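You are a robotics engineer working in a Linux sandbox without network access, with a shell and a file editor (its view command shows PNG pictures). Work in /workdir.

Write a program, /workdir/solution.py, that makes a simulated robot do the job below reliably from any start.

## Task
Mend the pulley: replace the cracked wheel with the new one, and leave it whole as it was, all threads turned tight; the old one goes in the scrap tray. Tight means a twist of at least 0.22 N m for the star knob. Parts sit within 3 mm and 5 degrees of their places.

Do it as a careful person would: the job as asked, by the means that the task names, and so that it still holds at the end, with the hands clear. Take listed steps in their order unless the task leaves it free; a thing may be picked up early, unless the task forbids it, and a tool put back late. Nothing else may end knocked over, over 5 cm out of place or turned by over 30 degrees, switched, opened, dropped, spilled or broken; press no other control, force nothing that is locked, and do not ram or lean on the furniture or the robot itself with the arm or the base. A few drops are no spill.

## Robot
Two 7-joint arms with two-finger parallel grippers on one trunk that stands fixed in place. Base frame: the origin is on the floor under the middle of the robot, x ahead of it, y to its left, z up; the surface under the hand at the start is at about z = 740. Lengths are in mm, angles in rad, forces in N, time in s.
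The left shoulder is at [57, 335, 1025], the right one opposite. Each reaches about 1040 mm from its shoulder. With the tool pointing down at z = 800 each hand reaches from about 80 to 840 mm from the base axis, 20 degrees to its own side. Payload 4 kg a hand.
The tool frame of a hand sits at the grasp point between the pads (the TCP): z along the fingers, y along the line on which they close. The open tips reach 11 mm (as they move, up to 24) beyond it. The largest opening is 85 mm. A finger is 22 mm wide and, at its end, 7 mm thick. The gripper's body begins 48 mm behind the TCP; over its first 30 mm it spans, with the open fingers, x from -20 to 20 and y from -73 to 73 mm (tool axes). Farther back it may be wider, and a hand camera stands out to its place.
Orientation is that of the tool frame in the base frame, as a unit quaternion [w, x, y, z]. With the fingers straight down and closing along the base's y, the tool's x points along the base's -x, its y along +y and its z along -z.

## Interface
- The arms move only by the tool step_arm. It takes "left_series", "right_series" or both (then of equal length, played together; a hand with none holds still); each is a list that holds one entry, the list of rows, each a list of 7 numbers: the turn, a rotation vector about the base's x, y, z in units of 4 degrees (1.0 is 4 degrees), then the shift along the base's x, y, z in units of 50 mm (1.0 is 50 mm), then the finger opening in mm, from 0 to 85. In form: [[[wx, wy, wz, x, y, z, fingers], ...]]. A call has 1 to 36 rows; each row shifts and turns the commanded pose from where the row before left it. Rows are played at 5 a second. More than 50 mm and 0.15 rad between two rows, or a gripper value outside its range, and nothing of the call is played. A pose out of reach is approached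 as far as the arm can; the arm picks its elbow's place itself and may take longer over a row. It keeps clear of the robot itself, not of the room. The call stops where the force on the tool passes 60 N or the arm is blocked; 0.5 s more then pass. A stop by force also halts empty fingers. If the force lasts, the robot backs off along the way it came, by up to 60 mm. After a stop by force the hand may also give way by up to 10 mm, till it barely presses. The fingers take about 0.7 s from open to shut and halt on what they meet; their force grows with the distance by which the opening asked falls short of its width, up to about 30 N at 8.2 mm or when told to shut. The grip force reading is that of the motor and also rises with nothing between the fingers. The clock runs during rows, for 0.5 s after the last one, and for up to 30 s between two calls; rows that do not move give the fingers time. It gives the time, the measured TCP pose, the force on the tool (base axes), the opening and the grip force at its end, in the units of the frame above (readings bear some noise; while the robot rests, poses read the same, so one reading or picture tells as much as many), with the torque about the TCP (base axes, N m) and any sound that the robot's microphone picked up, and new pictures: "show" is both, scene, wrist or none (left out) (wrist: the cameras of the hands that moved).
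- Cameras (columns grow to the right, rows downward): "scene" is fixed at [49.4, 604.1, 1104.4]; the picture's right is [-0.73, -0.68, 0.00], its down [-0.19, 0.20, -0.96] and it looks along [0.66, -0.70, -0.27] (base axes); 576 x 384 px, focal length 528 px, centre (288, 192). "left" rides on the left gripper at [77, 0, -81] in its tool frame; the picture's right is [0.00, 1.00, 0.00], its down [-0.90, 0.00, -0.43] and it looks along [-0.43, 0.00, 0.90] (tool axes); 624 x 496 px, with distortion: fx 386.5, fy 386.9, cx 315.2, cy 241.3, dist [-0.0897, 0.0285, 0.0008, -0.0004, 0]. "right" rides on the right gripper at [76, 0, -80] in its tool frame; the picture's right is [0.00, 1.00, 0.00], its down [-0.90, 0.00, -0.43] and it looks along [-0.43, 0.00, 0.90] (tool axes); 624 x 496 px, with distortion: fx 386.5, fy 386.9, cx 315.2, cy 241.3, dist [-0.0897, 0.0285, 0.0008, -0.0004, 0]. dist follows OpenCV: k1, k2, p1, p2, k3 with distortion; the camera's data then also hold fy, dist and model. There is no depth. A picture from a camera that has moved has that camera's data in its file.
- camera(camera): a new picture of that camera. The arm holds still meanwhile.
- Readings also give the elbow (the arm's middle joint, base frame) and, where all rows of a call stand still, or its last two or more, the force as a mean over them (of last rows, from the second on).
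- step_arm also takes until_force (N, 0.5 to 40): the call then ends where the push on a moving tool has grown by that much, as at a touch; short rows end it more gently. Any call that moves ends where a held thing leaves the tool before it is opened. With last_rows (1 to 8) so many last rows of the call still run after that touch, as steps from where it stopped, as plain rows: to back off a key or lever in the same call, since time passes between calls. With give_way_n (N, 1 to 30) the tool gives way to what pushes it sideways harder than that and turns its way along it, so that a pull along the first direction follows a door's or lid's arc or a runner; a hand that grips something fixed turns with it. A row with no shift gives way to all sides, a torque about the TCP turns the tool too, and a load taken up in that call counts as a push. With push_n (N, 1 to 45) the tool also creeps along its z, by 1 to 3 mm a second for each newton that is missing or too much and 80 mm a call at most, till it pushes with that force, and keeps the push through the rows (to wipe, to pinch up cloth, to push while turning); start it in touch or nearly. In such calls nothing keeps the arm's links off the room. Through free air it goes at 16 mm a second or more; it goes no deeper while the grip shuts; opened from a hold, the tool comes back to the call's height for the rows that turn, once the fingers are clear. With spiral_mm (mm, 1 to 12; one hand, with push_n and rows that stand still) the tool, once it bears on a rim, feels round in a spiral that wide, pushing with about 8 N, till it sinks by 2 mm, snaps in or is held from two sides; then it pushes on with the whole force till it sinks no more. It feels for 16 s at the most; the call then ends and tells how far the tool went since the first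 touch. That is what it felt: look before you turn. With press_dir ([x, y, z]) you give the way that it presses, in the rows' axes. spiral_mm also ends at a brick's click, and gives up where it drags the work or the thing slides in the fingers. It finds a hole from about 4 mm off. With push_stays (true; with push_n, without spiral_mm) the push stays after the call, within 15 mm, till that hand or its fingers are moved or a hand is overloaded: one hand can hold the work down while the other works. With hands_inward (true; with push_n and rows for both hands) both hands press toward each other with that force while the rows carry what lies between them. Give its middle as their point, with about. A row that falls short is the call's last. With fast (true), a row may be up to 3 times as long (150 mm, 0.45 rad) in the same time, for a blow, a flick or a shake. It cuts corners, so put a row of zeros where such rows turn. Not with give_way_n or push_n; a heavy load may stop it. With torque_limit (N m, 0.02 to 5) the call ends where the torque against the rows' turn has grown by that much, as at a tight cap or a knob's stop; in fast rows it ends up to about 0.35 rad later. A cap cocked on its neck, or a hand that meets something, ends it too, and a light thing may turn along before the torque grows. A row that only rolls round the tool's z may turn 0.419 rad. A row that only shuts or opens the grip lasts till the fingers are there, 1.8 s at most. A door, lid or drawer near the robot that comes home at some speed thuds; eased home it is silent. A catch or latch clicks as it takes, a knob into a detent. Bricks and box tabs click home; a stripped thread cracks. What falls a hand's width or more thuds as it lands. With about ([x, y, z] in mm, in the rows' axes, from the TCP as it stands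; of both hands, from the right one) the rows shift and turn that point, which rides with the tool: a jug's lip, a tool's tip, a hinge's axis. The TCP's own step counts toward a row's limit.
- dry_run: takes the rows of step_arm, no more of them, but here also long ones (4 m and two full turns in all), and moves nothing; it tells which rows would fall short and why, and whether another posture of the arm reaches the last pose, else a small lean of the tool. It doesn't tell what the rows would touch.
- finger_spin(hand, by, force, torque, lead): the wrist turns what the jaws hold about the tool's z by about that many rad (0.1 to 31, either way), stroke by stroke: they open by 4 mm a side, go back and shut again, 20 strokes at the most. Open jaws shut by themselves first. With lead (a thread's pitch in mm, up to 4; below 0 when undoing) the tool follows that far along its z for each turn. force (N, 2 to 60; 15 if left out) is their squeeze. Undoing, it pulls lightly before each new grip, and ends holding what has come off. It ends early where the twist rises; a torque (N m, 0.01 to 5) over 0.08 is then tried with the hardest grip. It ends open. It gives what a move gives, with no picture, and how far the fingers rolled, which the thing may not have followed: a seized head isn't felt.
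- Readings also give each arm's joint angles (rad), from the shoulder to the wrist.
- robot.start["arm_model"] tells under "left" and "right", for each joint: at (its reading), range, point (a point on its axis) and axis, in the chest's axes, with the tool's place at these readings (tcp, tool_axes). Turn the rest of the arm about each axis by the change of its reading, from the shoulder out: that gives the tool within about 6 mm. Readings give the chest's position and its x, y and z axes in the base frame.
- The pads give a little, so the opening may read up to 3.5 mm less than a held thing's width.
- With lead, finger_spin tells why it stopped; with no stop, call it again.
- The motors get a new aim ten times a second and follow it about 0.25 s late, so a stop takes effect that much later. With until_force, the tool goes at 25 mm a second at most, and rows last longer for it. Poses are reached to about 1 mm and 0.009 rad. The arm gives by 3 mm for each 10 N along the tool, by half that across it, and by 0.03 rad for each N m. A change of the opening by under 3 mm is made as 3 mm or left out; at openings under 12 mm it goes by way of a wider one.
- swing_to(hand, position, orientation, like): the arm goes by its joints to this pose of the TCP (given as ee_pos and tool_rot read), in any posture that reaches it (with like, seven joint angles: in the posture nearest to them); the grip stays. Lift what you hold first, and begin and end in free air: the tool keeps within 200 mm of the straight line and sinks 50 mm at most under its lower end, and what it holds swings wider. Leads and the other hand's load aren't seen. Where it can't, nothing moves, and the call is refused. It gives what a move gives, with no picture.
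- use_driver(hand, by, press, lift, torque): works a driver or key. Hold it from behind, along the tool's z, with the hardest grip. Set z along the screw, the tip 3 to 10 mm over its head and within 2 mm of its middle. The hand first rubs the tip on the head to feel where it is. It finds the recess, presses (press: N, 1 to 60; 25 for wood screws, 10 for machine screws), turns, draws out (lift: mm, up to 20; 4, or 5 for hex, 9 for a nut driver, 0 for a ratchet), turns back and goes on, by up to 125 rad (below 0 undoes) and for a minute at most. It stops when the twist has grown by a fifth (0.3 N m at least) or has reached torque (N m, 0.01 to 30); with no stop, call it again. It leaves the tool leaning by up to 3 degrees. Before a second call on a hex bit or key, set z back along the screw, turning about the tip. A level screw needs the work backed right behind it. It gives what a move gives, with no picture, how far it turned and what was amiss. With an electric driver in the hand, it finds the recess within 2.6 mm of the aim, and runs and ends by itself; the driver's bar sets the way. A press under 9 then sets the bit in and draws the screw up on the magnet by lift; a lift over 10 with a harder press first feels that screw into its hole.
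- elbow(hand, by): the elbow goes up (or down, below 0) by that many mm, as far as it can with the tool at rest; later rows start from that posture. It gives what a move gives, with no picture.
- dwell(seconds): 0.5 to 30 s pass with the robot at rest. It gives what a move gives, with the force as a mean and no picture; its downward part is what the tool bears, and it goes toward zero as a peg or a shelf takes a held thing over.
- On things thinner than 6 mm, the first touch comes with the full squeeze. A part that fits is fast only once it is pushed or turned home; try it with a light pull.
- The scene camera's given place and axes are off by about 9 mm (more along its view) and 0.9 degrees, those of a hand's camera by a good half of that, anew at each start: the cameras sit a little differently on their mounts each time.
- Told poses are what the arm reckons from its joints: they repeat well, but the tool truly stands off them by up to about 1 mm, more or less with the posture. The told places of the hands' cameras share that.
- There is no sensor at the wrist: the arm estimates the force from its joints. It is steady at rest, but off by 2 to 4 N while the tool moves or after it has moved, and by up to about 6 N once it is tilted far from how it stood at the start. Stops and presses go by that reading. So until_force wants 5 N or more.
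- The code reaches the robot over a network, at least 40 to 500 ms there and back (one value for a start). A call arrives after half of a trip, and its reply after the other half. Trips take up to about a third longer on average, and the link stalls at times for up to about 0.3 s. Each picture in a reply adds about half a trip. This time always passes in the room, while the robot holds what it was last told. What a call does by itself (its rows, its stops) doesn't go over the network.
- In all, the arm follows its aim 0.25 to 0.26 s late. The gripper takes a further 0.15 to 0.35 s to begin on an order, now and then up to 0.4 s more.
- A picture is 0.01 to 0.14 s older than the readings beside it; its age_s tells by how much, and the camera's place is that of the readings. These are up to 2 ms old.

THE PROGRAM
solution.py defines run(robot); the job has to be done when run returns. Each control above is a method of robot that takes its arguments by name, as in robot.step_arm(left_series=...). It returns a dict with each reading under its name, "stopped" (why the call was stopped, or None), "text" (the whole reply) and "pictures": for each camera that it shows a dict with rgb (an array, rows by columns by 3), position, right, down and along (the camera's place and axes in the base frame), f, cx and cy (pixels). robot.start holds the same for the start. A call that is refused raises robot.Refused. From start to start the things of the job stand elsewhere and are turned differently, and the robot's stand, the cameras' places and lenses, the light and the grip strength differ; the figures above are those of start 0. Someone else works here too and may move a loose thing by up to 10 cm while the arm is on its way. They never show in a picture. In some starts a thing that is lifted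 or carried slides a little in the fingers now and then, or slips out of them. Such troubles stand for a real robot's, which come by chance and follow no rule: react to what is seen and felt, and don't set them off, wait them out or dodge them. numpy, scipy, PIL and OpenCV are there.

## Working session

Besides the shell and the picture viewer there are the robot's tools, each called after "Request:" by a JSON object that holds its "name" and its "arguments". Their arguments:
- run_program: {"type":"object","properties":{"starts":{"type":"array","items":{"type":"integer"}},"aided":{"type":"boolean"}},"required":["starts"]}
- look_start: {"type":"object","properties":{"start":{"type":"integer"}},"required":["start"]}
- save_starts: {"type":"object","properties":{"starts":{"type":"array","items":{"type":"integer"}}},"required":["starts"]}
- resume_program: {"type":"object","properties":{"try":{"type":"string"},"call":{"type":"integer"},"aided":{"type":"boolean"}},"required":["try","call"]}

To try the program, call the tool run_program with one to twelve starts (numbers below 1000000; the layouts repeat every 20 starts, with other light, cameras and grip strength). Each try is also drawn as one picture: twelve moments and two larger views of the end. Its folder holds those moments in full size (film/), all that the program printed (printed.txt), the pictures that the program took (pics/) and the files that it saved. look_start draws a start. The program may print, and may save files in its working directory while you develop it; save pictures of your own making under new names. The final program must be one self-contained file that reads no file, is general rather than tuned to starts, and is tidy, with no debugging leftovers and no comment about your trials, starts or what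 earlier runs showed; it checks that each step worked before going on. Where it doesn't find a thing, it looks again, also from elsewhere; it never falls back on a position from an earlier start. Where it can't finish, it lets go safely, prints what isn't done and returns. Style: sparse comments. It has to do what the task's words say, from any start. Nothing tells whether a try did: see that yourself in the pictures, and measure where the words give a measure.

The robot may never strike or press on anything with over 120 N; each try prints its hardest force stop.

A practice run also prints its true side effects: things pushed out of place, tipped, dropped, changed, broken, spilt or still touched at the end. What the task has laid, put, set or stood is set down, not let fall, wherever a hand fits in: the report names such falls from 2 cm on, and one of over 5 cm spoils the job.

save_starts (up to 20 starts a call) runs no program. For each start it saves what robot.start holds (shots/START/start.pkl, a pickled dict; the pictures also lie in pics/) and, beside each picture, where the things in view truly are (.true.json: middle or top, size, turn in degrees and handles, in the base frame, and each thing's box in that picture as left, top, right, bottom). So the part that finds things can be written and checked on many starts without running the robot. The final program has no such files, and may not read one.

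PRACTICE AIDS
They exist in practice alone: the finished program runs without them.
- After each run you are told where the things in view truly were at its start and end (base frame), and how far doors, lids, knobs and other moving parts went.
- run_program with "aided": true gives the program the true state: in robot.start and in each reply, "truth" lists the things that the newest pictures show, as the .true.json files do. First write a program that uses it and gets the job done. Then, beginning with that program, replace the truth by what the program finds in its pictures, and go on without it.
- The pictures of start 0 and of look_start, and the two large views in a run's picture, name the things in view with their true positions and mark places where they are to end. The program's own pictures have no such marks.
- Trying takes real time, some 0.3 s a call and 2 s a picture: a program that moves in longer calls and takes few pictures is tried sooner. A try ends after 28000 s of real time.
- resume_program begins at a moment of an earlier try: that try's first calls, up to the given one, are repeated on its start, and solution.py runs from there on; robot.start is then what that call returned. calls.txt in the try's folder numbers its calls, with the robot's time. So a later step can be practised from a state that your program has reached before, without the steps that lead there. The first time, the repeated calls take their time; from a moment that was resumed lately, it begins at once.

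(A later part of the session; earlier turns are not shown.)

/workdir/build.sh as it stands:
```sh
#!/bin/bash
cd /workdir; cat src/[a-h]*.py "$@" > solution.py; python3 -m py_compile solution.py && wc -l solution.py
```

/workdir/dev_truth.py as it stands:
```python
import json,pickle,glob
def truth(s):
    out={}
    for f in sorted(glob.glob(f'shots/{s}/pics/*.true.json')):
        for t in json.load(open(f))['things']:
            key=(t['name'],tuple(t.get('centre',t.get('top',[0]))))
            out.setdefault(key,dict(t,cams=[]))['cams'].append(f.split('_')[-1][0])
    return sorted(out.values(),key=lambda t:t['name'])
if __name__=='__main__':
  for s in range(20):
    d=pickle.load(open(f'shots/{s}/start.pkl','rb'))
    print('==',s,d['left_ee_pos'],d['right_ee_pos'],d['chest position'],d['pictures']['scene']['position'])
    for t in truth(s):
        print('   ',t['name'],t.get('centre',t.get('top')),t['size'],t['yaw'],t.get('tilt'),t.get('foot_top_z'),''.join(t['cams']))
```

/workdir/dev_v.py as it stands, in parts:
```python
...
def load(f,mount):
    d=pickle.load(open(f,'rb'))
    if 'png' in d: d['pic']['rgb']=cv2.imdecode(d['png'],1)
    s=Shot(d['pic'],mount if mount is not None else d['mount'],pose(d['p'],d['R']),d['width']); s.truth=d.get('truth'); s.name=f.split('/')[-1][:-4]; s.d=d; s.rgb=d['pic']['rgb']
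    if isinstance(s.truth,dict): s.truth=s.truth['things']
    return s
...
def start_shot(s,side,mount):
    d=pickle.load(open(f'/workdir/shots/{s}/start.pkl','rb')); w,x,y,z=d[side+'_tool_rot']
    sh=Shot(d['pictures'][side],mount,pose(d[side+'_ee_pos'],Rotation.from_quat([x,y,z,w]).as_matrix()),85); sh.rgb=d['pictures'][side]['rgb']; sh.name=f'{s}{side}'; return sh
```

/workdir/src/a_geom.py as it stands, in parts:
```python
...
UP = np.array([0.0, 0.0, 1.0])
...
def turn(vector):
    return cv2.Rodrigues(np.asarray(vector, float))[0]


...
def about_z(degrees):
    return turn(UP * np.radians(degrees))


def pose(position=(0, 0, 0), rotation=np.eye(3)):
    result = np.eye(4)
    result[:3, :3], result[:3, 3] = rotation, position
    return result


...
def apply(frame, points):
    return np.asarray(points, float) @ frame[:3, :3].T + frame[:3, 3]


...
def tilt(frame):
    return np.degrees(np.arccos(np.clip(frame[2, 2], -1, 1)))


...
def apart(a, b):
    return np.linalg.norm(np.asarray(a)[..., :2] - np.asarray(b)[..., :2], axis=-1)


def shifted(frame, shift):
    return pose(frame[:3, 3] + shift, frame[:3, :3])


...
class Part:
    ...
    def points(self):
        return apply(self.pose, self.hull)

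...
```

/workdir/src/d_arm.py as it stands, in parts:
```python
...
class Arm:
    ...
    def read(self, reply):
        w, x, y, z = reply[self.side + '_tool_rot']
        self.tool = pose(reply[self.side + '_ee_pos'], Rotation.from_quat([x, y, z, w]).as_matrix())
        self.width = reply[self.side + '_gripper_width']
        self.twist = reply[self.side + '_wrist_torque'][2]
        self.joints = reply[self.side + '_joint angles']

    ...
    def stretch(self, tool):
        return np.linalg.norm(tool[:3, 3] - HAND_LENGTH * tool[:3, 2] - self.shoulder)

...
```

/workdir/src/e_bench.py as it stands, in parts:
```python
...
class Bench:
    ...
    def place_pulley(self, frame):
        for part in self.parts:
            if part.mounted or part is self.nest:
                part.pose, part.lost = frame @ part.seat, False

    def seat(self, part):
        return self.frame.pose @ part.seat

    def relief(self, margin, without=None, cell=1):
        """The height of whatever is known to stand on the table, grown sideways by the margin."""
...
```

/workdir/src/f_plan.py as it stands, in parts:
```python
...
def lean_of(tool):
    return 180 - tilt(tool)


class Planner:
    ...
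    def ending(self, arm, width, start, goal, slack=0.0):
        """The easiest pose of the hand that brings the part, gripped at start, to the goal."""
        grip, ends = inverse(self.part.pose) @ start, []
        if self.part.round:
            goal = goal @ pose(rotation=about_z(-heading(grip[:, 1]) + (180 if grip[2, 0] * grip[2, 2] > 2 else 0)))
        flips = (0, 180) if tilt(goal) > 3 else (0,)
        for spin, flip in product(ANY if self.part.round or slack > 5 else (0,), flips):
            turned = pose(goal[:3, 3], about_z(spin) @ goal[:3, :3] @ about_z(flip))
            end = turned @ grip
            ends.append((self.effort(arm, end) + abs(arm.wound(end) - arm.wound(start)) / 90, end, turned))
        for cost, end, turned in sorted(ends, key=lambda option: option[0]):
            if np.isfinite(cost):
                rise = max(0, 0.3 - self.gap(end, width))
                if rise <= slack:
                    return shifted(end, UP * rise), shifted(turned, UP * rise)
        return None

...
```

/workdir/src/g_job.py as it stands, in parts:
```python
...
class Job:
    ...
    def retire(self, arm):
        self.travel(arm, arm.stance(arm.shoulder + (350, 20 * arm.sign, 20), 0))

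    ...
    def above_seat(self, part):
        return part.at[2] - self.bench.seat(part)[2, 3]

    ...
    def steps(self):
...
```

```bash
cd /workdir && cat > dev_mock.py <<'EOF'
exec(open('dev_v.py').read())
from dev_truth import truth
class Mock:
    class Refused(Exception): pass
    def __init__(s,n):
        s.start=pickle.load(open(f'shots/{n}/start.pkl','rb')); s.t=0; s.calls=0; s.worst=0; s.n=n; s.wound=0
    def step_arm(s,**k):
        side='left' if 'left_series' in k else 'right'; arm=[a for a in s.job.arms if a.side==side][0]
        T=arm.tool.copy(); w=arm.width; stopped=None; s.calls+=1; s.t+=.7
        wound=-arm.sign*np.degrees(arm.joints[6])
        for r in np.array(k[side+'_series'][0]):
            assert 0<=r[6]<=85 and np.linalg.norm(r[3:6])<=1 and np.radians(4*np.linalg.norm(r[:3]))<=(0.15 if np.linalg.norm(r[3:5])>0 else .419),r
            N=pose(T[:3,3]+50*r[3:6],turn(np.radians(4*r[:3]))@T[:3,:3]); s.t+=.2
            if arm.load and 'until_force' in k and r[5]<0:
                P_=N@arm.held; low=apply(P_,arm.load.hull)[:,2].min(); b=s.job.bench
                floor=b.seat(arm.load)[2,3]+9*(arm.load.kind=='knob') if apart(P_[:,3],b.seat(arm.load)[:,3])<2 else 744 if apart(P_[:,3],b.tray.at)<20 else 740
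                if low<floor: T=shifted(N,UP*(floor-low)); stopped='line'; break
            T=N; s.worst=max(s.worst,arm.stretch(T)); x=arm.wound(T); wound=x+360*round((wound-x)/360)
            if s.calls>3: s.wound=max(s.wound,abs(wound))
            w=r[6] if r[6]>0 else s.want
        if 'torque_limit' in k and s.job.above_seat(s.knob)<.01: stopped='torque'
        x,y,z,q=Rotation.from_matrix(T[:3,:3]).as_quat()
        return {side+'_ee_pos':T[:3,3],side+'_tool_rot':[q,x,y,z],side+'_gripper_width':w,side+'_wrist_torque':[0,0,.6*(r[6]==0)],side+'_joint angles':[0]*6+[-arm.sign*np.radians(wound)],'stopped':stopped}
def make(n,verbose=False):
    T=truth(n); c=[t['centre'] for t in T if t['name']=='side plate'][0]; w=[t['centre'] for t in T if t['name']=='wheel' and t['centre'][2]<760][0]
    m=Mock(n); j=m.job=Job(m); b=j.bench
    shots=[start_shot(n,s,np.zeros(6)) for s in ('left','right')]
    b.place_pulley(pose((c[0],c[1],740),about_z(-90))); b.new.pose=pose((w[0],w[1],740)); b.tray.pose=pose((c[0]-5,c[1]-290,740)); b.new.lost=b.tray.lost=False
    pts=b.room.points(); free=(pts[...,0]>c[0]-253)&(pts[...,0]<c[0]+60)&(b.relief(12,cell=5).values<=740)&(apart(pts,(c[0]-85,c[1]+400))>40)&(np.abs(pts[...,1]-c[1])<450)
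    b.room.values=ndimage.distance_transform_edt(free)*5
    Arm.look=lambda s:None; b.measure=lambda p,s:1; b.measure_pulley=lambda s:1; j.inspect_load=lambda a:True; j.look_around=lambda:j.retire(j.arms[1])
    g=j.grip
    def grip(arm,tool,width): m.want=width; g(arm,tool,width)
    j.grip=grip; tk=j.take_knob
    def take(k,w): m.knob=k; return tk(k,w)
    j.take_knob=take; pk=j.pick
    def pick(part,p):
        if verbose: print(f'{part.name:14s}{p.arm.side:6s}',np.round(p.start[:3,3]-[c[0],c[1],0]),'w%.0f l%.0f'%(p.arm.wound(p.start),lean_of(p.start)),'->',np.round(p.end[:3,3]-[c[0],c[1],0]),'w%.0f l%.0f'%(p.arm.wound(p.end),lean_of(p.end)),'tilt %.0f>%.0f'%(tilt(part.pose),tilt(p.goal)),p.final,'t%.0f'%m.t)
        m.seq+=p.arm.side[0]+('%.0f'%lean_of(p.start) if lean_of(p.start)>1 else ''); pk(part,p)
    j.pick=pick; m.seq=''
    return m,j
if __name__=='__main__':
  for n in map(int,sys.argv[2:]):
    m,j=make(n,sys.argv[1]=='v'); t=time.time()
    try:
        for name,f in j.steps(): f()
    except Trouble as e: print('FAIL',e)
    print(n,m.seq,'sim %.0f calls %d stretch %.1f wound %.0f cpu %.0f'%(m.t,m.calls,m.worst,m.wound,time.time()-t))
EOF
python3 dev_mock.py v 0 11
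```

```text
star knob     left   [  0. -58. 847.] w-55 l0 -> [-110.  -25.  771.] w-61 l0 tilt 0>0 False t83
star knob     left   [  0.  58. 847.] w155 l0 -> [-115.   60.  771.] w141 l0 tilt 0>0 False t171
hanger        left   [  0.   0. 836.] w112 l0 -> [-170.  -25.  773.] w123 l0 tilt 0>0 False t191
spacer        left   [  0.  58. 819.] w-133 l0 -> [-105.  115.  765.] w-120 l0 tilt 0>0 False t217
spacer        left   [  0. -58. 819.] w-138 l0 -> [-105.  -95.  765.] w-130 l0 tilt 0>0 False t239
side plate    left   [  0.   0. 819.] w-68 l0 -> [-175.  185.  769.] w-82 l0 tilt 0>0 False t261
thrust ring   left   [  0. -58. 805.] w-138 l0 -> [ -95. -155.  765.] w-126 l0 tilt 0>0 False t285
cracked wheel right  [  0. -58. 793.] w115 l0 -> [  -5. -290.  789.] w77 l0 tilt 0>0 True t315
new wheel     left   [ -2. 211. 785.] w81 l0 -> [  0. -58. 793.] w-138 l0 tilt 0>0 True t360
thrust ring   left   [ -95. -155.  765.] w-126 l0 -> [  0. -58. 805.] w-138 l0 tilt 0>0 True t392
side plate    left   [-175.  185.  769.] w-82 l0 -> [  0.   0. 819.] w-68 l0 tilt 0>0 True t421
spacer        left   [-105.  -95.  765.] w-85 l0 -> [  0. -58. 819.] w-138 l0 tilt 0>0 True t448
spacer        left   [-105.  115.  765.] w-135 l0 -> [  0.  58. 819.] w-133 l0 tilt 0>0 True t473
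hanger        left   [-170.  -25.  773.] w-57 l0 -> [  0.   0. 836.] w-68 l0 tilt 0>0 True t499
star knob     left   [-115.   60.  771.] w-69 l0 -> [  0.  58. 847.] w-133 l0 tilt 0>0 True t526
star knob     left   [-110.  -25.  771.] w-65 l0 -> [  0. -58. 847.] w-123 l0 tilt 0>0 True t659
0 lllllllrllllllll sim 780 calls 370 stretch 719.0 wound 156 cpu 5
star knob     left   [  0. -58. 847.] w155 l0 -> [-110.  -25.  771.] w142 l0 tilt 0>0 False t86
star knob     left   [  0.  58. 847.] w155 l0 -> [-115.   60.  771.] w149 l0 tilt 0>0 False t180
hanger        left   [  0.   0. 836.] w107 l0 -> [-170.  -25.  773.] w115 l0 tilt 0>0 False t200
spacer        left   [  0.  58. 819.] w102 l0 -> [-105.  120.  765.] w98 l0 tilt 0>0 False t221
spacer        left   [  0. -58. 819.] w-144 l0 -> [-105.  -95.  765.] w-137 l0 tilt 0>0 False t248
side plate    left   [  0.   0. 819.] w-73 l0 -> [-175.  185.  769.] w-89 l0 tilt 0>0 False t270
thrust ring   left   [  0. -58. 805.] w-144 l0 -> [ -95. -155.  765.] w-132 l0 tilt 0>0 False t294
cracked wheel right  [ -3. -58. 794.] w143 l9 -> [  -6. -287.  790.] w89 l9 tilt 0>0 True t325
new wheel     left   [173. 231. 787.] w0 l18 -> [-76. 209. 787.] w73 l18 tilt 0>0 False t360
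new wheel     left   [-75. 215. 785.] w73 l0 -> [  0. -58. 793.] w-144 l0 tilt 0>0 True t395
thrust ring   left   [ -95. -155.  765.] w-132 l0 -> [  0. -58. 805.] w-144 l0 tilt 0>0 True t428
side plate    left   [-175.  185.  769.] w-89 l0 -> [  0.   0. 819.] w-73 l0 tilt 0>0 True t456
spacer        left   [-105.  -95.  765.] w-92 l0 -> [  0. -58. 819.] w-144 l0 tilt 0>0 True t484
spacer        left   [-105.  120.  765.] w-142 l0 -> [  0.  58. 819.] w-138 l0 tilt 0>0 True t509
hanger        left   [-170.  -25.  773.] w-65 l0 -> [  0.   0. 836.] w-73 l0 tilt 0>0 True t535
star knob     left   [-115.   60.  771.] w-76 l0 -> [  0.  58. 847.] w-138 l0 tilt 0>0 True t561
star knob     left   [-110.  -25.  771.] w-66 l0 -> [  0. -58. 847.] w-69 l0 tilt 0>0 True t693
11 lllllllr9l18llllllll sim 813 calls 385 stretch 733.0 wound 156 cpu 5
```

```bash
cd /workdir && sed -i 's/about_z(-heading(grip\[:, 1\]) + (180 if grip\[2, 0\] \* grip\[2, 2\] > 2 else 0))/about_z(-heading(grip[:, 1]))/' src/f_plan.py && python3 dev_mock.py q 1 2 7 12 14 15 16 17 && ./build.sh dev_log.py
```

```text
1 lllllllr9llllllll sim 785 calls 373 stretch 733.1 wound 156 cpu 5
2 lllllllrllllllll sim 778 calls 371 stretch 657.9 wound 140 cpu 5
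7 lllllllrllllllll sim 775 calls 369 stretch 723.7 wound 140 cpu 5
12 rlllrllrllllllll sim 790 calls 375 stretch 723.5 wound 141 cpu 5
14 lllllllr12llllllll sim 773 calls 371 stretch 722.9 wound 156 cpu 5
15 rlrlrrrrl9rrrlrlr sim 833 calls 381 stretch 729.3 wound 152 cpu 5
16 lllllllrrrrrrlll sim 762 calls 369 stretch 707.7 wound 154 cpu 5
17 rlllrlrrl3rlrlllr sim 826 calls 379 stretch 726.3 wound 151 cpu 4
1430 solution.py
```

Request:
{"name": "run_program", "arguments": {"starts": [0,1,15,16], "aided": true}}

```text
start 0: the program ran to its end; ended at 1513 s after 740 calls; force stops 0; side effects: none; picture: runs/010_start0/film.png
truly, at the start (base frame, mm): side plate middle [645.0, 90.0, 796.0], turned -90.0 degrees; hanger middle [645.0, 90.0, 824.0], turned -90.0 degrees; wheel middle [645.0, 148.0, 764.0], turned -90.0 degrees; spacer middle [645.0, 148.0, 798.0], turned -90.0 degrees; wheel middle [643.0, 301.0, 756.0], turned -154.0 degrees; spacer middle [645.0, 32.0, 798.0], turned -90.0 degrees; star knob middle [645.0, 148.0, 819.0], turned -90.0 degrees; star knob middle [645.0, 32.0, 819.0], turned -90.0 degrees; cracked wheel middle [645.0, 32.0, 764.0], turned -90.0 degrees; scrap tray top [640.0, -200.0, 744.0], turned -90.0 degrees; scrap tray middle [640.0, -200.0, 757.0], turned -90.0 degrees; pulley frame middle [645.0, 90.0, 780.0], turned -90.0 degrees; locking comb middle [560.0, 545.0, 763.0], turned 0.0 degrees
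truly, at the end (base frame, mm): side plate middle [645.0, 90.0, 796.0], turned -90.0 degrees; hanger middle [646.0, 90.0, 824.0], turned -90.0 degrees; wheel middle [646.0, 147.0, 764.0], turned -97.0 degrees; spacer middle [646.0, 147.0, 798.0], turned -88.0 degrees; wheel middle [646.0, 32.0, 764.0], turned -161.0 degrees; spacer middle [646.0, 32.0, 798.0], turned -129.0 degrees; star knob middle [646.0, 148.0, 819.0], turned -133.0 degrees; star knob middle [646.0, 32.0, 818.0], turned 158.0 degrees; cracked wheel middle [642.0, -202.0, 760.0], turned -132.0 degrees; scrap tray top [640.0, -200.0, 744.0], turned -90.0 degrees; locking comb middle [560.0, 545.0, 763.0], turned 0.0 degrees; scrap tray middle [640.0, -200.0, 757.0], turned -90.0 degrees
the new wheel slipped out of the fingers
the hanger slipped out of the fingers
the hanger does not go on

start 1: the program ran to its end; ended at 1574 s after 624 calls; force stops 0; side effects: none; picture: runs/010_start1/film.png
truly, at the start (base frame, mm): side plate middle [695.0, 140.0, 796.0], turned -90.0 degrees; hanger middle [695.0, 140.0, 824.0], turned -90.0 degrees; wheel middle [695.0, 198.0, 764.0], turned -90.0 degrees; spacer middle [695.0, 198.0, 798.0], turned -90.0 degrees; wheel middle [755.0, 422.0, 756.0], turned 42.0 degrees; star knob middle [695.0, 198.0, 819.0], turned -90.0 degrees; star knob middle [695.0, 82.0, 819.0], turned -90.0 degrees; cracked wheel middle [695.0, 82.0, 764.0], turned -90.0 degrees; scrap tray top [690.0, -150.0, 744.0], turned -90.0 degrees; scrap tray middle [690.0, -150.0, 757.0], turned -90.0 degrees; pulley frame middle [695.0, 140.0, 780.0], turned -90.0 degrees; locking comb middle [610.0, 595.0, 763.0], turned 0.0 degrees
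truly, at the end (base frame, mm): side plate middle [695.0, 140.0, 796.0], turned -90.0 degrees; hanger middle [695.0, 140.0, 824.0], turned -90.0 degrees; wheel middle [695.0, 198.0, 764.0], turned -90.0 degrees; wheel middle [695.0, 82.0, 764.0], turned 19.0 degrees; star knob middle [696.0, 198.0, 819.0], turned 165.0 degrees; star knob middle [695.0, 82.0, 818.0], turned 45.0 degrees; cracked wheel middle [692.0, -154.0, 760.0], turned -160.0 degrees; scrap tray top [690.0, -150.0, 744.0], turned -90.0 degrees; locking comb middle [610.0, 595.0, 763.0], turned 0.0 degrees
the new wheel is not where it was

start 15: the program ran to its end; ended at 348 s after 112 calls; force stops 0; side effects: none; picture: runs/010_start15/film.png
truly, at the start (base frame, mm): side plate middle [695.0, -10.0, 796.0], turned -90.0 degrees; hanger middle [695.0, -10.0, 824.0], turned -90.0 degrees; wheel middle [695.0, 48.0, 764.0], turned -90.0 degrees; spacer middle [695.0, 48.0, 798.0], turned -90.0 degrees; wheel middle [758.0, 176.0, 756.0], turned 172.0 degrees; spacer middle [695.0, -68.0, 798.0], turned -90.0 degrees; star knob middle [695.0, 48.0, 819.0], turned -90.0 degrees; star knob middle [695.0, -68.0, 819.0], turned -90.0 degrees; cracked wheel middle [695.0, -68.0, 764.0], turned -90.0 degrees; scrap tray top [690.0, -300.0, 744.0], turned -90.0 degrees; scrap tray middle [690.0, -300.0, 757.0], turned -90.0 degrees; pulley frame middle [695.0, -10.0, 780.0], turned -90.0 degrees
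truly, at the end (base frame, mm): side plate middle [695.0, -10.0, 796.0], turned -90.0 degrees; hanger middle [695.0, -10.0, 824.0], turned -90.0 degrees; wheel middle [695.0, 48.0, 764.0], turned -90.0 degrees; spacer middle [695.0, 48.0, 798.0], turned -90.0 degrees; wheel middle [758.0, 176.0, 756.0], turned 172.0 degrees; star knob middle [695.0, 48.0, 819.0], turned -90.0 degrees; star knob middle [694.0, -68.0, 828.0], turned -14.0 degrees; cracked wheel middle [694.0, -68.0, 764.0], turned -90.0 degrees; scrap tray top [690.0, -300.0, 744.0], turned -90.0 degrees; locking comb middle [610.0, 445.0, 763.0], turned 0.0 degrees; scrap tray middle [690.0, -300.0, 757.0], turned -90.0 degrees
Stopped: the star knob does not come off. Not done: take off a star knob; take off a star knob; take off the hanger; take off the spacer; take off the spacer; take off the side plate; take off the thrust ring; put the cracked wheel in the scrap tray; put on the new wheel; put on the thrust ring; put on the side plate; put on the spacer; put on the spacer; put on the hanger; put on and tighten a star knob; put on and tighten a star knob.

start 16: the program ran to its end; ended at 383 s after 122 calls; force stops 0; side effects: none; picture: runs/010_start16/film.png
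truly, at the start (base frame, mm): side plate middle [545.0, 40.0, 796.0], turned -90.0 degrees; hanger middle [545.0, 40.0, 824.0], turned -90.0 degrees; wheel middle [545.0, 98.0, 764.0], turned -90.0 degrees; spacer middle [545.0, 98.0, 798.0], turned -90.0 degrees; wheel middle [403.0, 172.0, 756.0], turned 77.0 degrees; spacer middle [545.0, -18.0, 798.0], turned -90.0 degrees; star knob middle [545.0, 98.0, 819.0], turned -90.0 degrees; star knob middle [545.0, -18.0, 819.0], turned -90.0 degrees; cracked wheel middle [545.0, -18.0, 764.0], turned -90.0 degrees; scrap tray top [540.0, -250.0, 744.0], turned -90.0 degrees; scrap tray middle [540.0, -250.0, 757.0], turned -90.0 degrees; pulley frame middle [545.0, 40.0, 780.0], turned -90.0 degrees; leaflet middle [707.0, 117.0, 873.0], turned -89.0 degrees; locking comb middle [460.0, 495.0, 763.0], turned 0.0 degrees
truly, at the end (base frame, mm): side plate middle [544.0, 41.0, 796.0], turned -90.0 degrees; hanger middle [544.0, 41.0, 824.0], turned -90.0 degrees; wheel middle [545.0, 99.0, 764.0], turned -90.0 degrees; spacer middle [545.0, 99.0, 798.0], turned -90.0 degrees; wheel middle [403.0, 172.0, 756.0], turned 77.0 degrees; star knob middle [545.0, 99.0, 819.0], turned -90.0 degrees; star knob middle [544.0, -17.0, 828.0], turned -14.0 degrees; cracked wheel middle [544.0, -17.0, 764.0], turned -90.0 degrees; scrap tray top [540.0, -250.0, 744.0], turned -90.0 degrees; locking comb middle [460.0, 495.0, 763.0], turned 0.0 degrees; scrap tray middle [540.0, -250.0, 757.0], turned -90.0 degrees; leaflet middle [707.0, 117.0, 873.0], turned -89.0 degrees; pulley frame middle [544.0, 41.0, 780.0], turned -90.0 degrees
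Stopped: the star knob does not come off. Not done: take off a star knob; take off a star knob; take off the hanger; take off the spacer; take off the spacer; take off the side plate; take off the thrust ring; put the cracked wheel in the scrap tray; put on the new wheel; put on the thrust ring; put on the side plate; put on the spacer; put on the spacer; put on the hanger; put on and tighten a star knob; put on and tighten a star knob.
```

```bash
cd /workdir && head -32 runs/010_start15/log.txt | cut -c1-190; echo; grep -v feel runs/010_start16/log.txt | head -22 | cut -c1-190
```

```text
   3    8.1 find_pulley() = None [698.7 -6.4 740.0 h89.7 t0.0] TRUE [695.0, -10.0, 780.0] h-90.0 t0 err [ 3.7  3.6 -0.5]
  11   23.9 calibrate([0. 0. 0. 0. 0. 0.], (#1,#2,#3,#4)) = 0.70 [ 1.64  2.8  -0.2   0.87 -0.71 -0.46][695.6 -9.6 740.0 h89.9 t0.0] TRUE [695.0, -10.0, 780.0] h-90.0 t0 err [ 0.6  0.4 -0.5]
  25   54.8 calibrate([0. 0. 0. 0. 0. 0.], (#7,#8,#9,#10)) = 0.73 [ 1.3  -0.13 -0.21 -0.21 -0.13 -0.17][695.2 -9.7 740.0 h-89.5 t0.0] TRUE [695.0, -10.0, 780.0] h-90.0 t0 err [ 0.2  0.3 -0.5
  29   61.4 spot(<scrap tray>, (#s,#s,#5,#6,#11,#12), [695.24  -9.73 740.  ], 520) rt 45 cpu 3
  29   61.4  measure(<scrap tray>, (#s,#s,#5,#6,#11,#12)) = 0.48 [693.1 -299.4 738.5 h0.4 t2.0] TRUE [690.0, -300.0, 757.0] h-90.0 t0 err [ 3.3  0.1 -1.5]
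  29   61.4  measure(<scrap tray>, (#s,#s,#5,#6,#11,#12)) = 0.36 [692.3 -304.5 739.5 h178.3 t2.1] TRUE [690.0, -300.0, 757.0] h-90.0 t0 err [ 2.5 -4.  -0.5]
  29   61.4  measure(<scrap tray>, (#s,#s,#5,#6,#11,#12)) = 0.49 [692.8 -299.0 738.3 h-179.8 t2.5] TRUE [690.0, -300.0, 757.0] h-90.0 t0 err [ 3.   0.3 -1.7]
  29   61.4  measure(<scrap tray>, (#s,#s,#5,#6,#11,#12)) = 0.25 [696.1 -342.2 734.8 h-0.4 t4.6] TRUE [690.0, -300.0, 757.0] h-90.0 t0 err [  6.1 -40.8  -5.2]
  29   61.4  measure(<scrap tray>, (#s,#s,#5,#6,#11,#12)) = 0.17 [695.6 -321.1 736.8 h165.0 t2.6] TRUE [690.0, -300.0, 757.0] h-90.0 t0 err [  5.8 -20.3  -3.2]
  29   61.4  measure(<scrap tray>, (#s,#s,#5,#6,#11,#12)) = 0.49 [692.9 -299.3 738.5 h0.4 t2.1] TRUE [690.0, -300.0, 757.0] h-90.0 t0 err [ 3.1  0.1 -1.5]
  29   61.4 spot = True [692.8 -299.0 738.3 h0.2 t2.5] TRUE [690.0, -300.0, 757.0] h-90.0 t0 err [ 3.   0.3 -1.7]
  29   61.4 spot(<new wheelA>, (#s,#s,#5,#6,#11,#12), [695.24  -9.73 740.  ], 520) rt 47 cpu 4
  29   61.4  measure(<new wheelA>, (#s,#s,#5,#6,#11,#12)) = 0.55 [757.0 177.5 741.0 h4.2 t0.0] TRUE [758.0, 176.0, 756.0] h172.0 t0 err [-1.   1.5  1. ]
  29   61.4  measure(<new wheelA>, (#s,#s,#5,#6,#11,#12)) = 0.23 [396.9 292.1 741.9 h-0.7 t4.1] TRUE [758.0, 176.0, 756.0] h172.0 t0 err [-360.   115.8    1.8]
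  29   61.4  measure(<new wheelA>, (#s,#s,#5,#6,#11,#12)) = 0.20 [400.8 314.5 739.9 h-0.9 t4.9] TRUE [758.0, 176.0, 756.0] h172.0 t0 err [-357.1  139.9   -0.2]
  29   61.4  measure(<new wheelA>, (#s,#s,#5,#6,#11,#12)) = 0.24 [397.3 263.7 739.9 h-0.7 t5.4] TRUE [695.0, 48.0, 764.0] h-90.0 t0 err [-296.6  214.6   -8.1]
  29   61.4  measure(<new wheelA>, (#s,#s,#5,#6,#11,#12)) = 0.23 [400.3 -329.1 739.6 h1.9 t3.7] TRUE [695.0, 48.0, 764.0] h-90.0 t0 err [-293.8 -376.6   -8.5]
  29   61.4  measure(<new wheelA>, (#s,#s,#5,#6,#11,#12)) = 0.24 [358.3 -145.7 743.2 h0.2 t2.6] TRUE [695.0, 48.0, 764.0] h-90.0 t0 err [-336.1 -193.2   -4.8]
  29   61.4 spot = True [757.0 177.5 741.0 h4.2 t0.0] TRUE [758.0, 176.0, 756.0] h172.0 t0 err [-1.   1.5  1. ]
  29   61.4 take_off_knob(<star knobA>) rt 48 cpu 6
  29   61.4  spin(<star knobA>, 1, 9) rt 48 cpu 6
  33   69.6   measure_pulley((#13,#14)) = 0.77 [695.0 -9.8 740.0 h-89.5 t0.0] TRUE [695.0, -10.0, 780.0] h-90.0 t0 err [ 0.   0.2 -0.5]
  33   69.6   measure(<star knobA>, (#13,#14)) = 0.78 [695.3 -68.0 806.5 h-59.6 t0.0] TRUE [695.0, -68.0, 819.0] h-90.0 t0 err [ 0.3 -0.  -0.5]
  35   74.5   feel([695.3 -68.0 837.5 h-117.6 t180.0]) = 0 [694.9 -68.6 837.7 h-117.6 t179.9]
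  54  186.4  spin = False 
  58  190.9  measure_pulley((#15,#16)) = 0.79 [694.4 -10.2 740.5 h-89.6 t0.0] TRUE [695.0, -10.0, 780.0] h-90.0 t0 err [-0.6 -0.2  0. ]
  58  190.9  measure(<star knobA>, (#15,#16)) = 0.71 [694.5 -68.5 815.4 h-61.6 t0.0] TRUE [695.0, -68.0, 828.0] h-92.0 t0 err [-0.5 -0.5 -0.6]
  58  190.9  spin(<star knobA>, 1, 2) rt 309 cpu 7
  63  203.0   measure_pulley((#17,#18)) = 0.79 [694.6 -10.1 740.2 h-89.6 t0.0] TRUE [695.0, -10.0, 780.0] h-90.0 t0 err [-0.4 -0.1 -0.3]
  63  203.0   measure(<star knobA>, (#17,#18)) = 0.72 [694.7 -68.6 815.9 h-61.7 t0.0] TRUE [695.0, -68.0, 828.0] h-92.0 t0 err [-0.3 -0.6 -0.1]
  65  207.6   feel([694.7 -68.6 846.9 h-117.6 t180.0]) = 0 [695.0 -68.4 847.1 h-117.6 t179.7]
  70  228.6  spin = False 

   3    8.7 find_pulley() = None [536.3 35.0 740.0 h89.7 t0.0] TRUE [545.0, 40.0, 780.0] h-90.0 t0 err [-8.7 -5.  -0.5]
  11   26.8 calibrate([0. 0. 0. 0. 0. 0.], (#1,#2,#3,#4)) = 0.70 [ 2.86  2.9   8.36 -0.41  0.44  0.17][545.7 40.4 740.0 h89.8 t0.0] TRUE [545.0, 40.0, 780.0] h-90.0 t0 err [ 0.7  0.4 -0.5]
  24   61.0 calibrate([0. 0. 0. 0. 0. 0.], (#7,#8,#9,#10)) = 0.12 [-2.12 -5.03  5.63 -0.17  0.15  0.12][544.5 34.3 740.0 h-90.2 t0.0] TRUE [545.0, 40.0, 780.0] h-90.0 t0 err [-0.5 -5.7 -0.5]
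  34   87.3 calibrate([-2.12 -5.03  5.63 -0.17  0.15  0.12], (#11,#12,#13,#14)) = 0.71 [-0.76  0.76  8.22 -0.09  0.09  0.03][545.3 39.9 740.0 h-90.1 t0.0] TRUE [545.0, 40.0, 780.0] h-90.0 t0
  38   94.9 spot(<scrap tray>, (#s,#s,#5,#6,#15,#16), [545.27  39.92 740.  ], 520) rt 67 cpu 4
  38   94.9  measure(<scrap tray>, (#s,#s,#5,#6,#15,#16)) = 0.50 [541.6 -251.1 738.4 h-0.2 t2.9] TRUE [540.0, -250.0, 757.0] h-90.0 t0 err [ 1.8 -1.9 -1.6]
  38   94.9  measure(<scrap tray>, (#s,#s,#5,#6,#15,#16)) = 0.50 [541.6 -251.1 738.5 h-0.2 t2.8] TRUE [540.0, -250.0, 757.0] h-90.0 t0 err [ 1.8 -1.9 -1.5]
  38   94.9  measure(<scrap tray>, (#s,#s,#5,#6,#15,#16)) = 0.41 [541.1 -253.4 738.9 h178.5 t1.4] TRUE [540.0, -250.0, 757.0] h-90.0 t0 err [ 1.4 -3.8 -1.1]
  38   94.9  measure(<scrap tray>, (#s,#s,#5,#6,#15,#16)) = 0.32 [541.4 -249.6 740.0 h2.1 t2.3] TRUE [540.0, -250.0, 757.0] h-90.0 t0 err [2.  0.1 0. ]
  38   94.9  measure(<scrap tray>, (#s,#s,#5,#6,#15,#16)) = 0.18 [540.9 -265.9 735.0 h168.1 t0.0] TRUE [540.0, -250.0, 757.0] h-90.0 t0 err [  0.9 -15.9  -5. ]
  38   94.9  measure(<scrap tray>, (#s,#s,#5,#6,#15,#16)) = 0.23 [539.7 -293.6 742.2 h-1.9 t2.4] TRUE [540.0, -250.0, 757.0] h-90.0 t0 err [  0.3 -43.2   2.1]
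  38   94.9 spot = True [541.6 -251.1 738.4 h-0.2 t2.9] TRUE [540.0, -250.0, 757.0] h-90.0 t0 err [ 1.8 -1.9 -1.6]
  38   94.9 spot(<new wheelA>, (#s,#s,#5,#6,#15,#16), [545.27  39.92 740.  ], 520) rt 69 cpu 5
  38   94.9  measure(<new wheelA>, (#s,#s,#5,#6,#15,#16)) = 0.63 [402.8 172.5 739.2 h4.3 t0.0] TRUE [403.0, 172.0, 756.0] h77.0 t0 err [-0.2  0.5 -0.8]
  38   94.9  measure(<new wheelA>, (#s,#s,#5,#6,#15,#16)) = 0.23 [245.8 -102.9 740.8 h-1.0 t2.7] TRUE [403.0, 172.0, 756.0] h77.0 t0 err [-156.5 -274.8    0.8]
  38   94.9  measure(<new wheelA>, (#s,#s,#5,#6,#15,#16)) = 0.22 [252.3 2.8 744.1 h1.1 t4.9] TRUE [403.0, 172.0, 756.0] h77.0 t0 err [-149.4 -169.     4. ]
  38   94.9  measure(<new wheelA>, (#s,#s,#5,#6,#15,#16)) = 0.18 [250.8 152.7 737.6 h0.9 t4.1] TRUE [403.0, 172.0, 756.0] h77.0 t0 err [-151.1  -19.2   -2.5]
  38   94.9 spot = True [402.8 172.5 739.2 h4.3 t0.0] TRUE [403.0, 172.0, 756.0] h77.0 t0 err [-0.2  0.5 -0.8]
  38   94.9 take_off_knob(<star knobA>) rt 70 cpu 6
  38   94.9  spin(<star knobA>, 1, 9) rt 70 cpu 6
  42  104.2   measure_pulley((#17,#18)) = 0.73 [545.2 40.2 740.2 h-90.0 t0.0] TRUE [545.0, 40.0, 780.0] h-90.0 t0 err [ 0.2  0.2 -0.3]
  42  104.2   measure(<star knobA>, (#17,#18)) = 0.65 [545.1 -17.4 805.9 h-120.1 t0.0] TRUE [545.0, -18.0, 819.0] h-90.0 t0 err [ 0.1  0.6 -1.1]
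```

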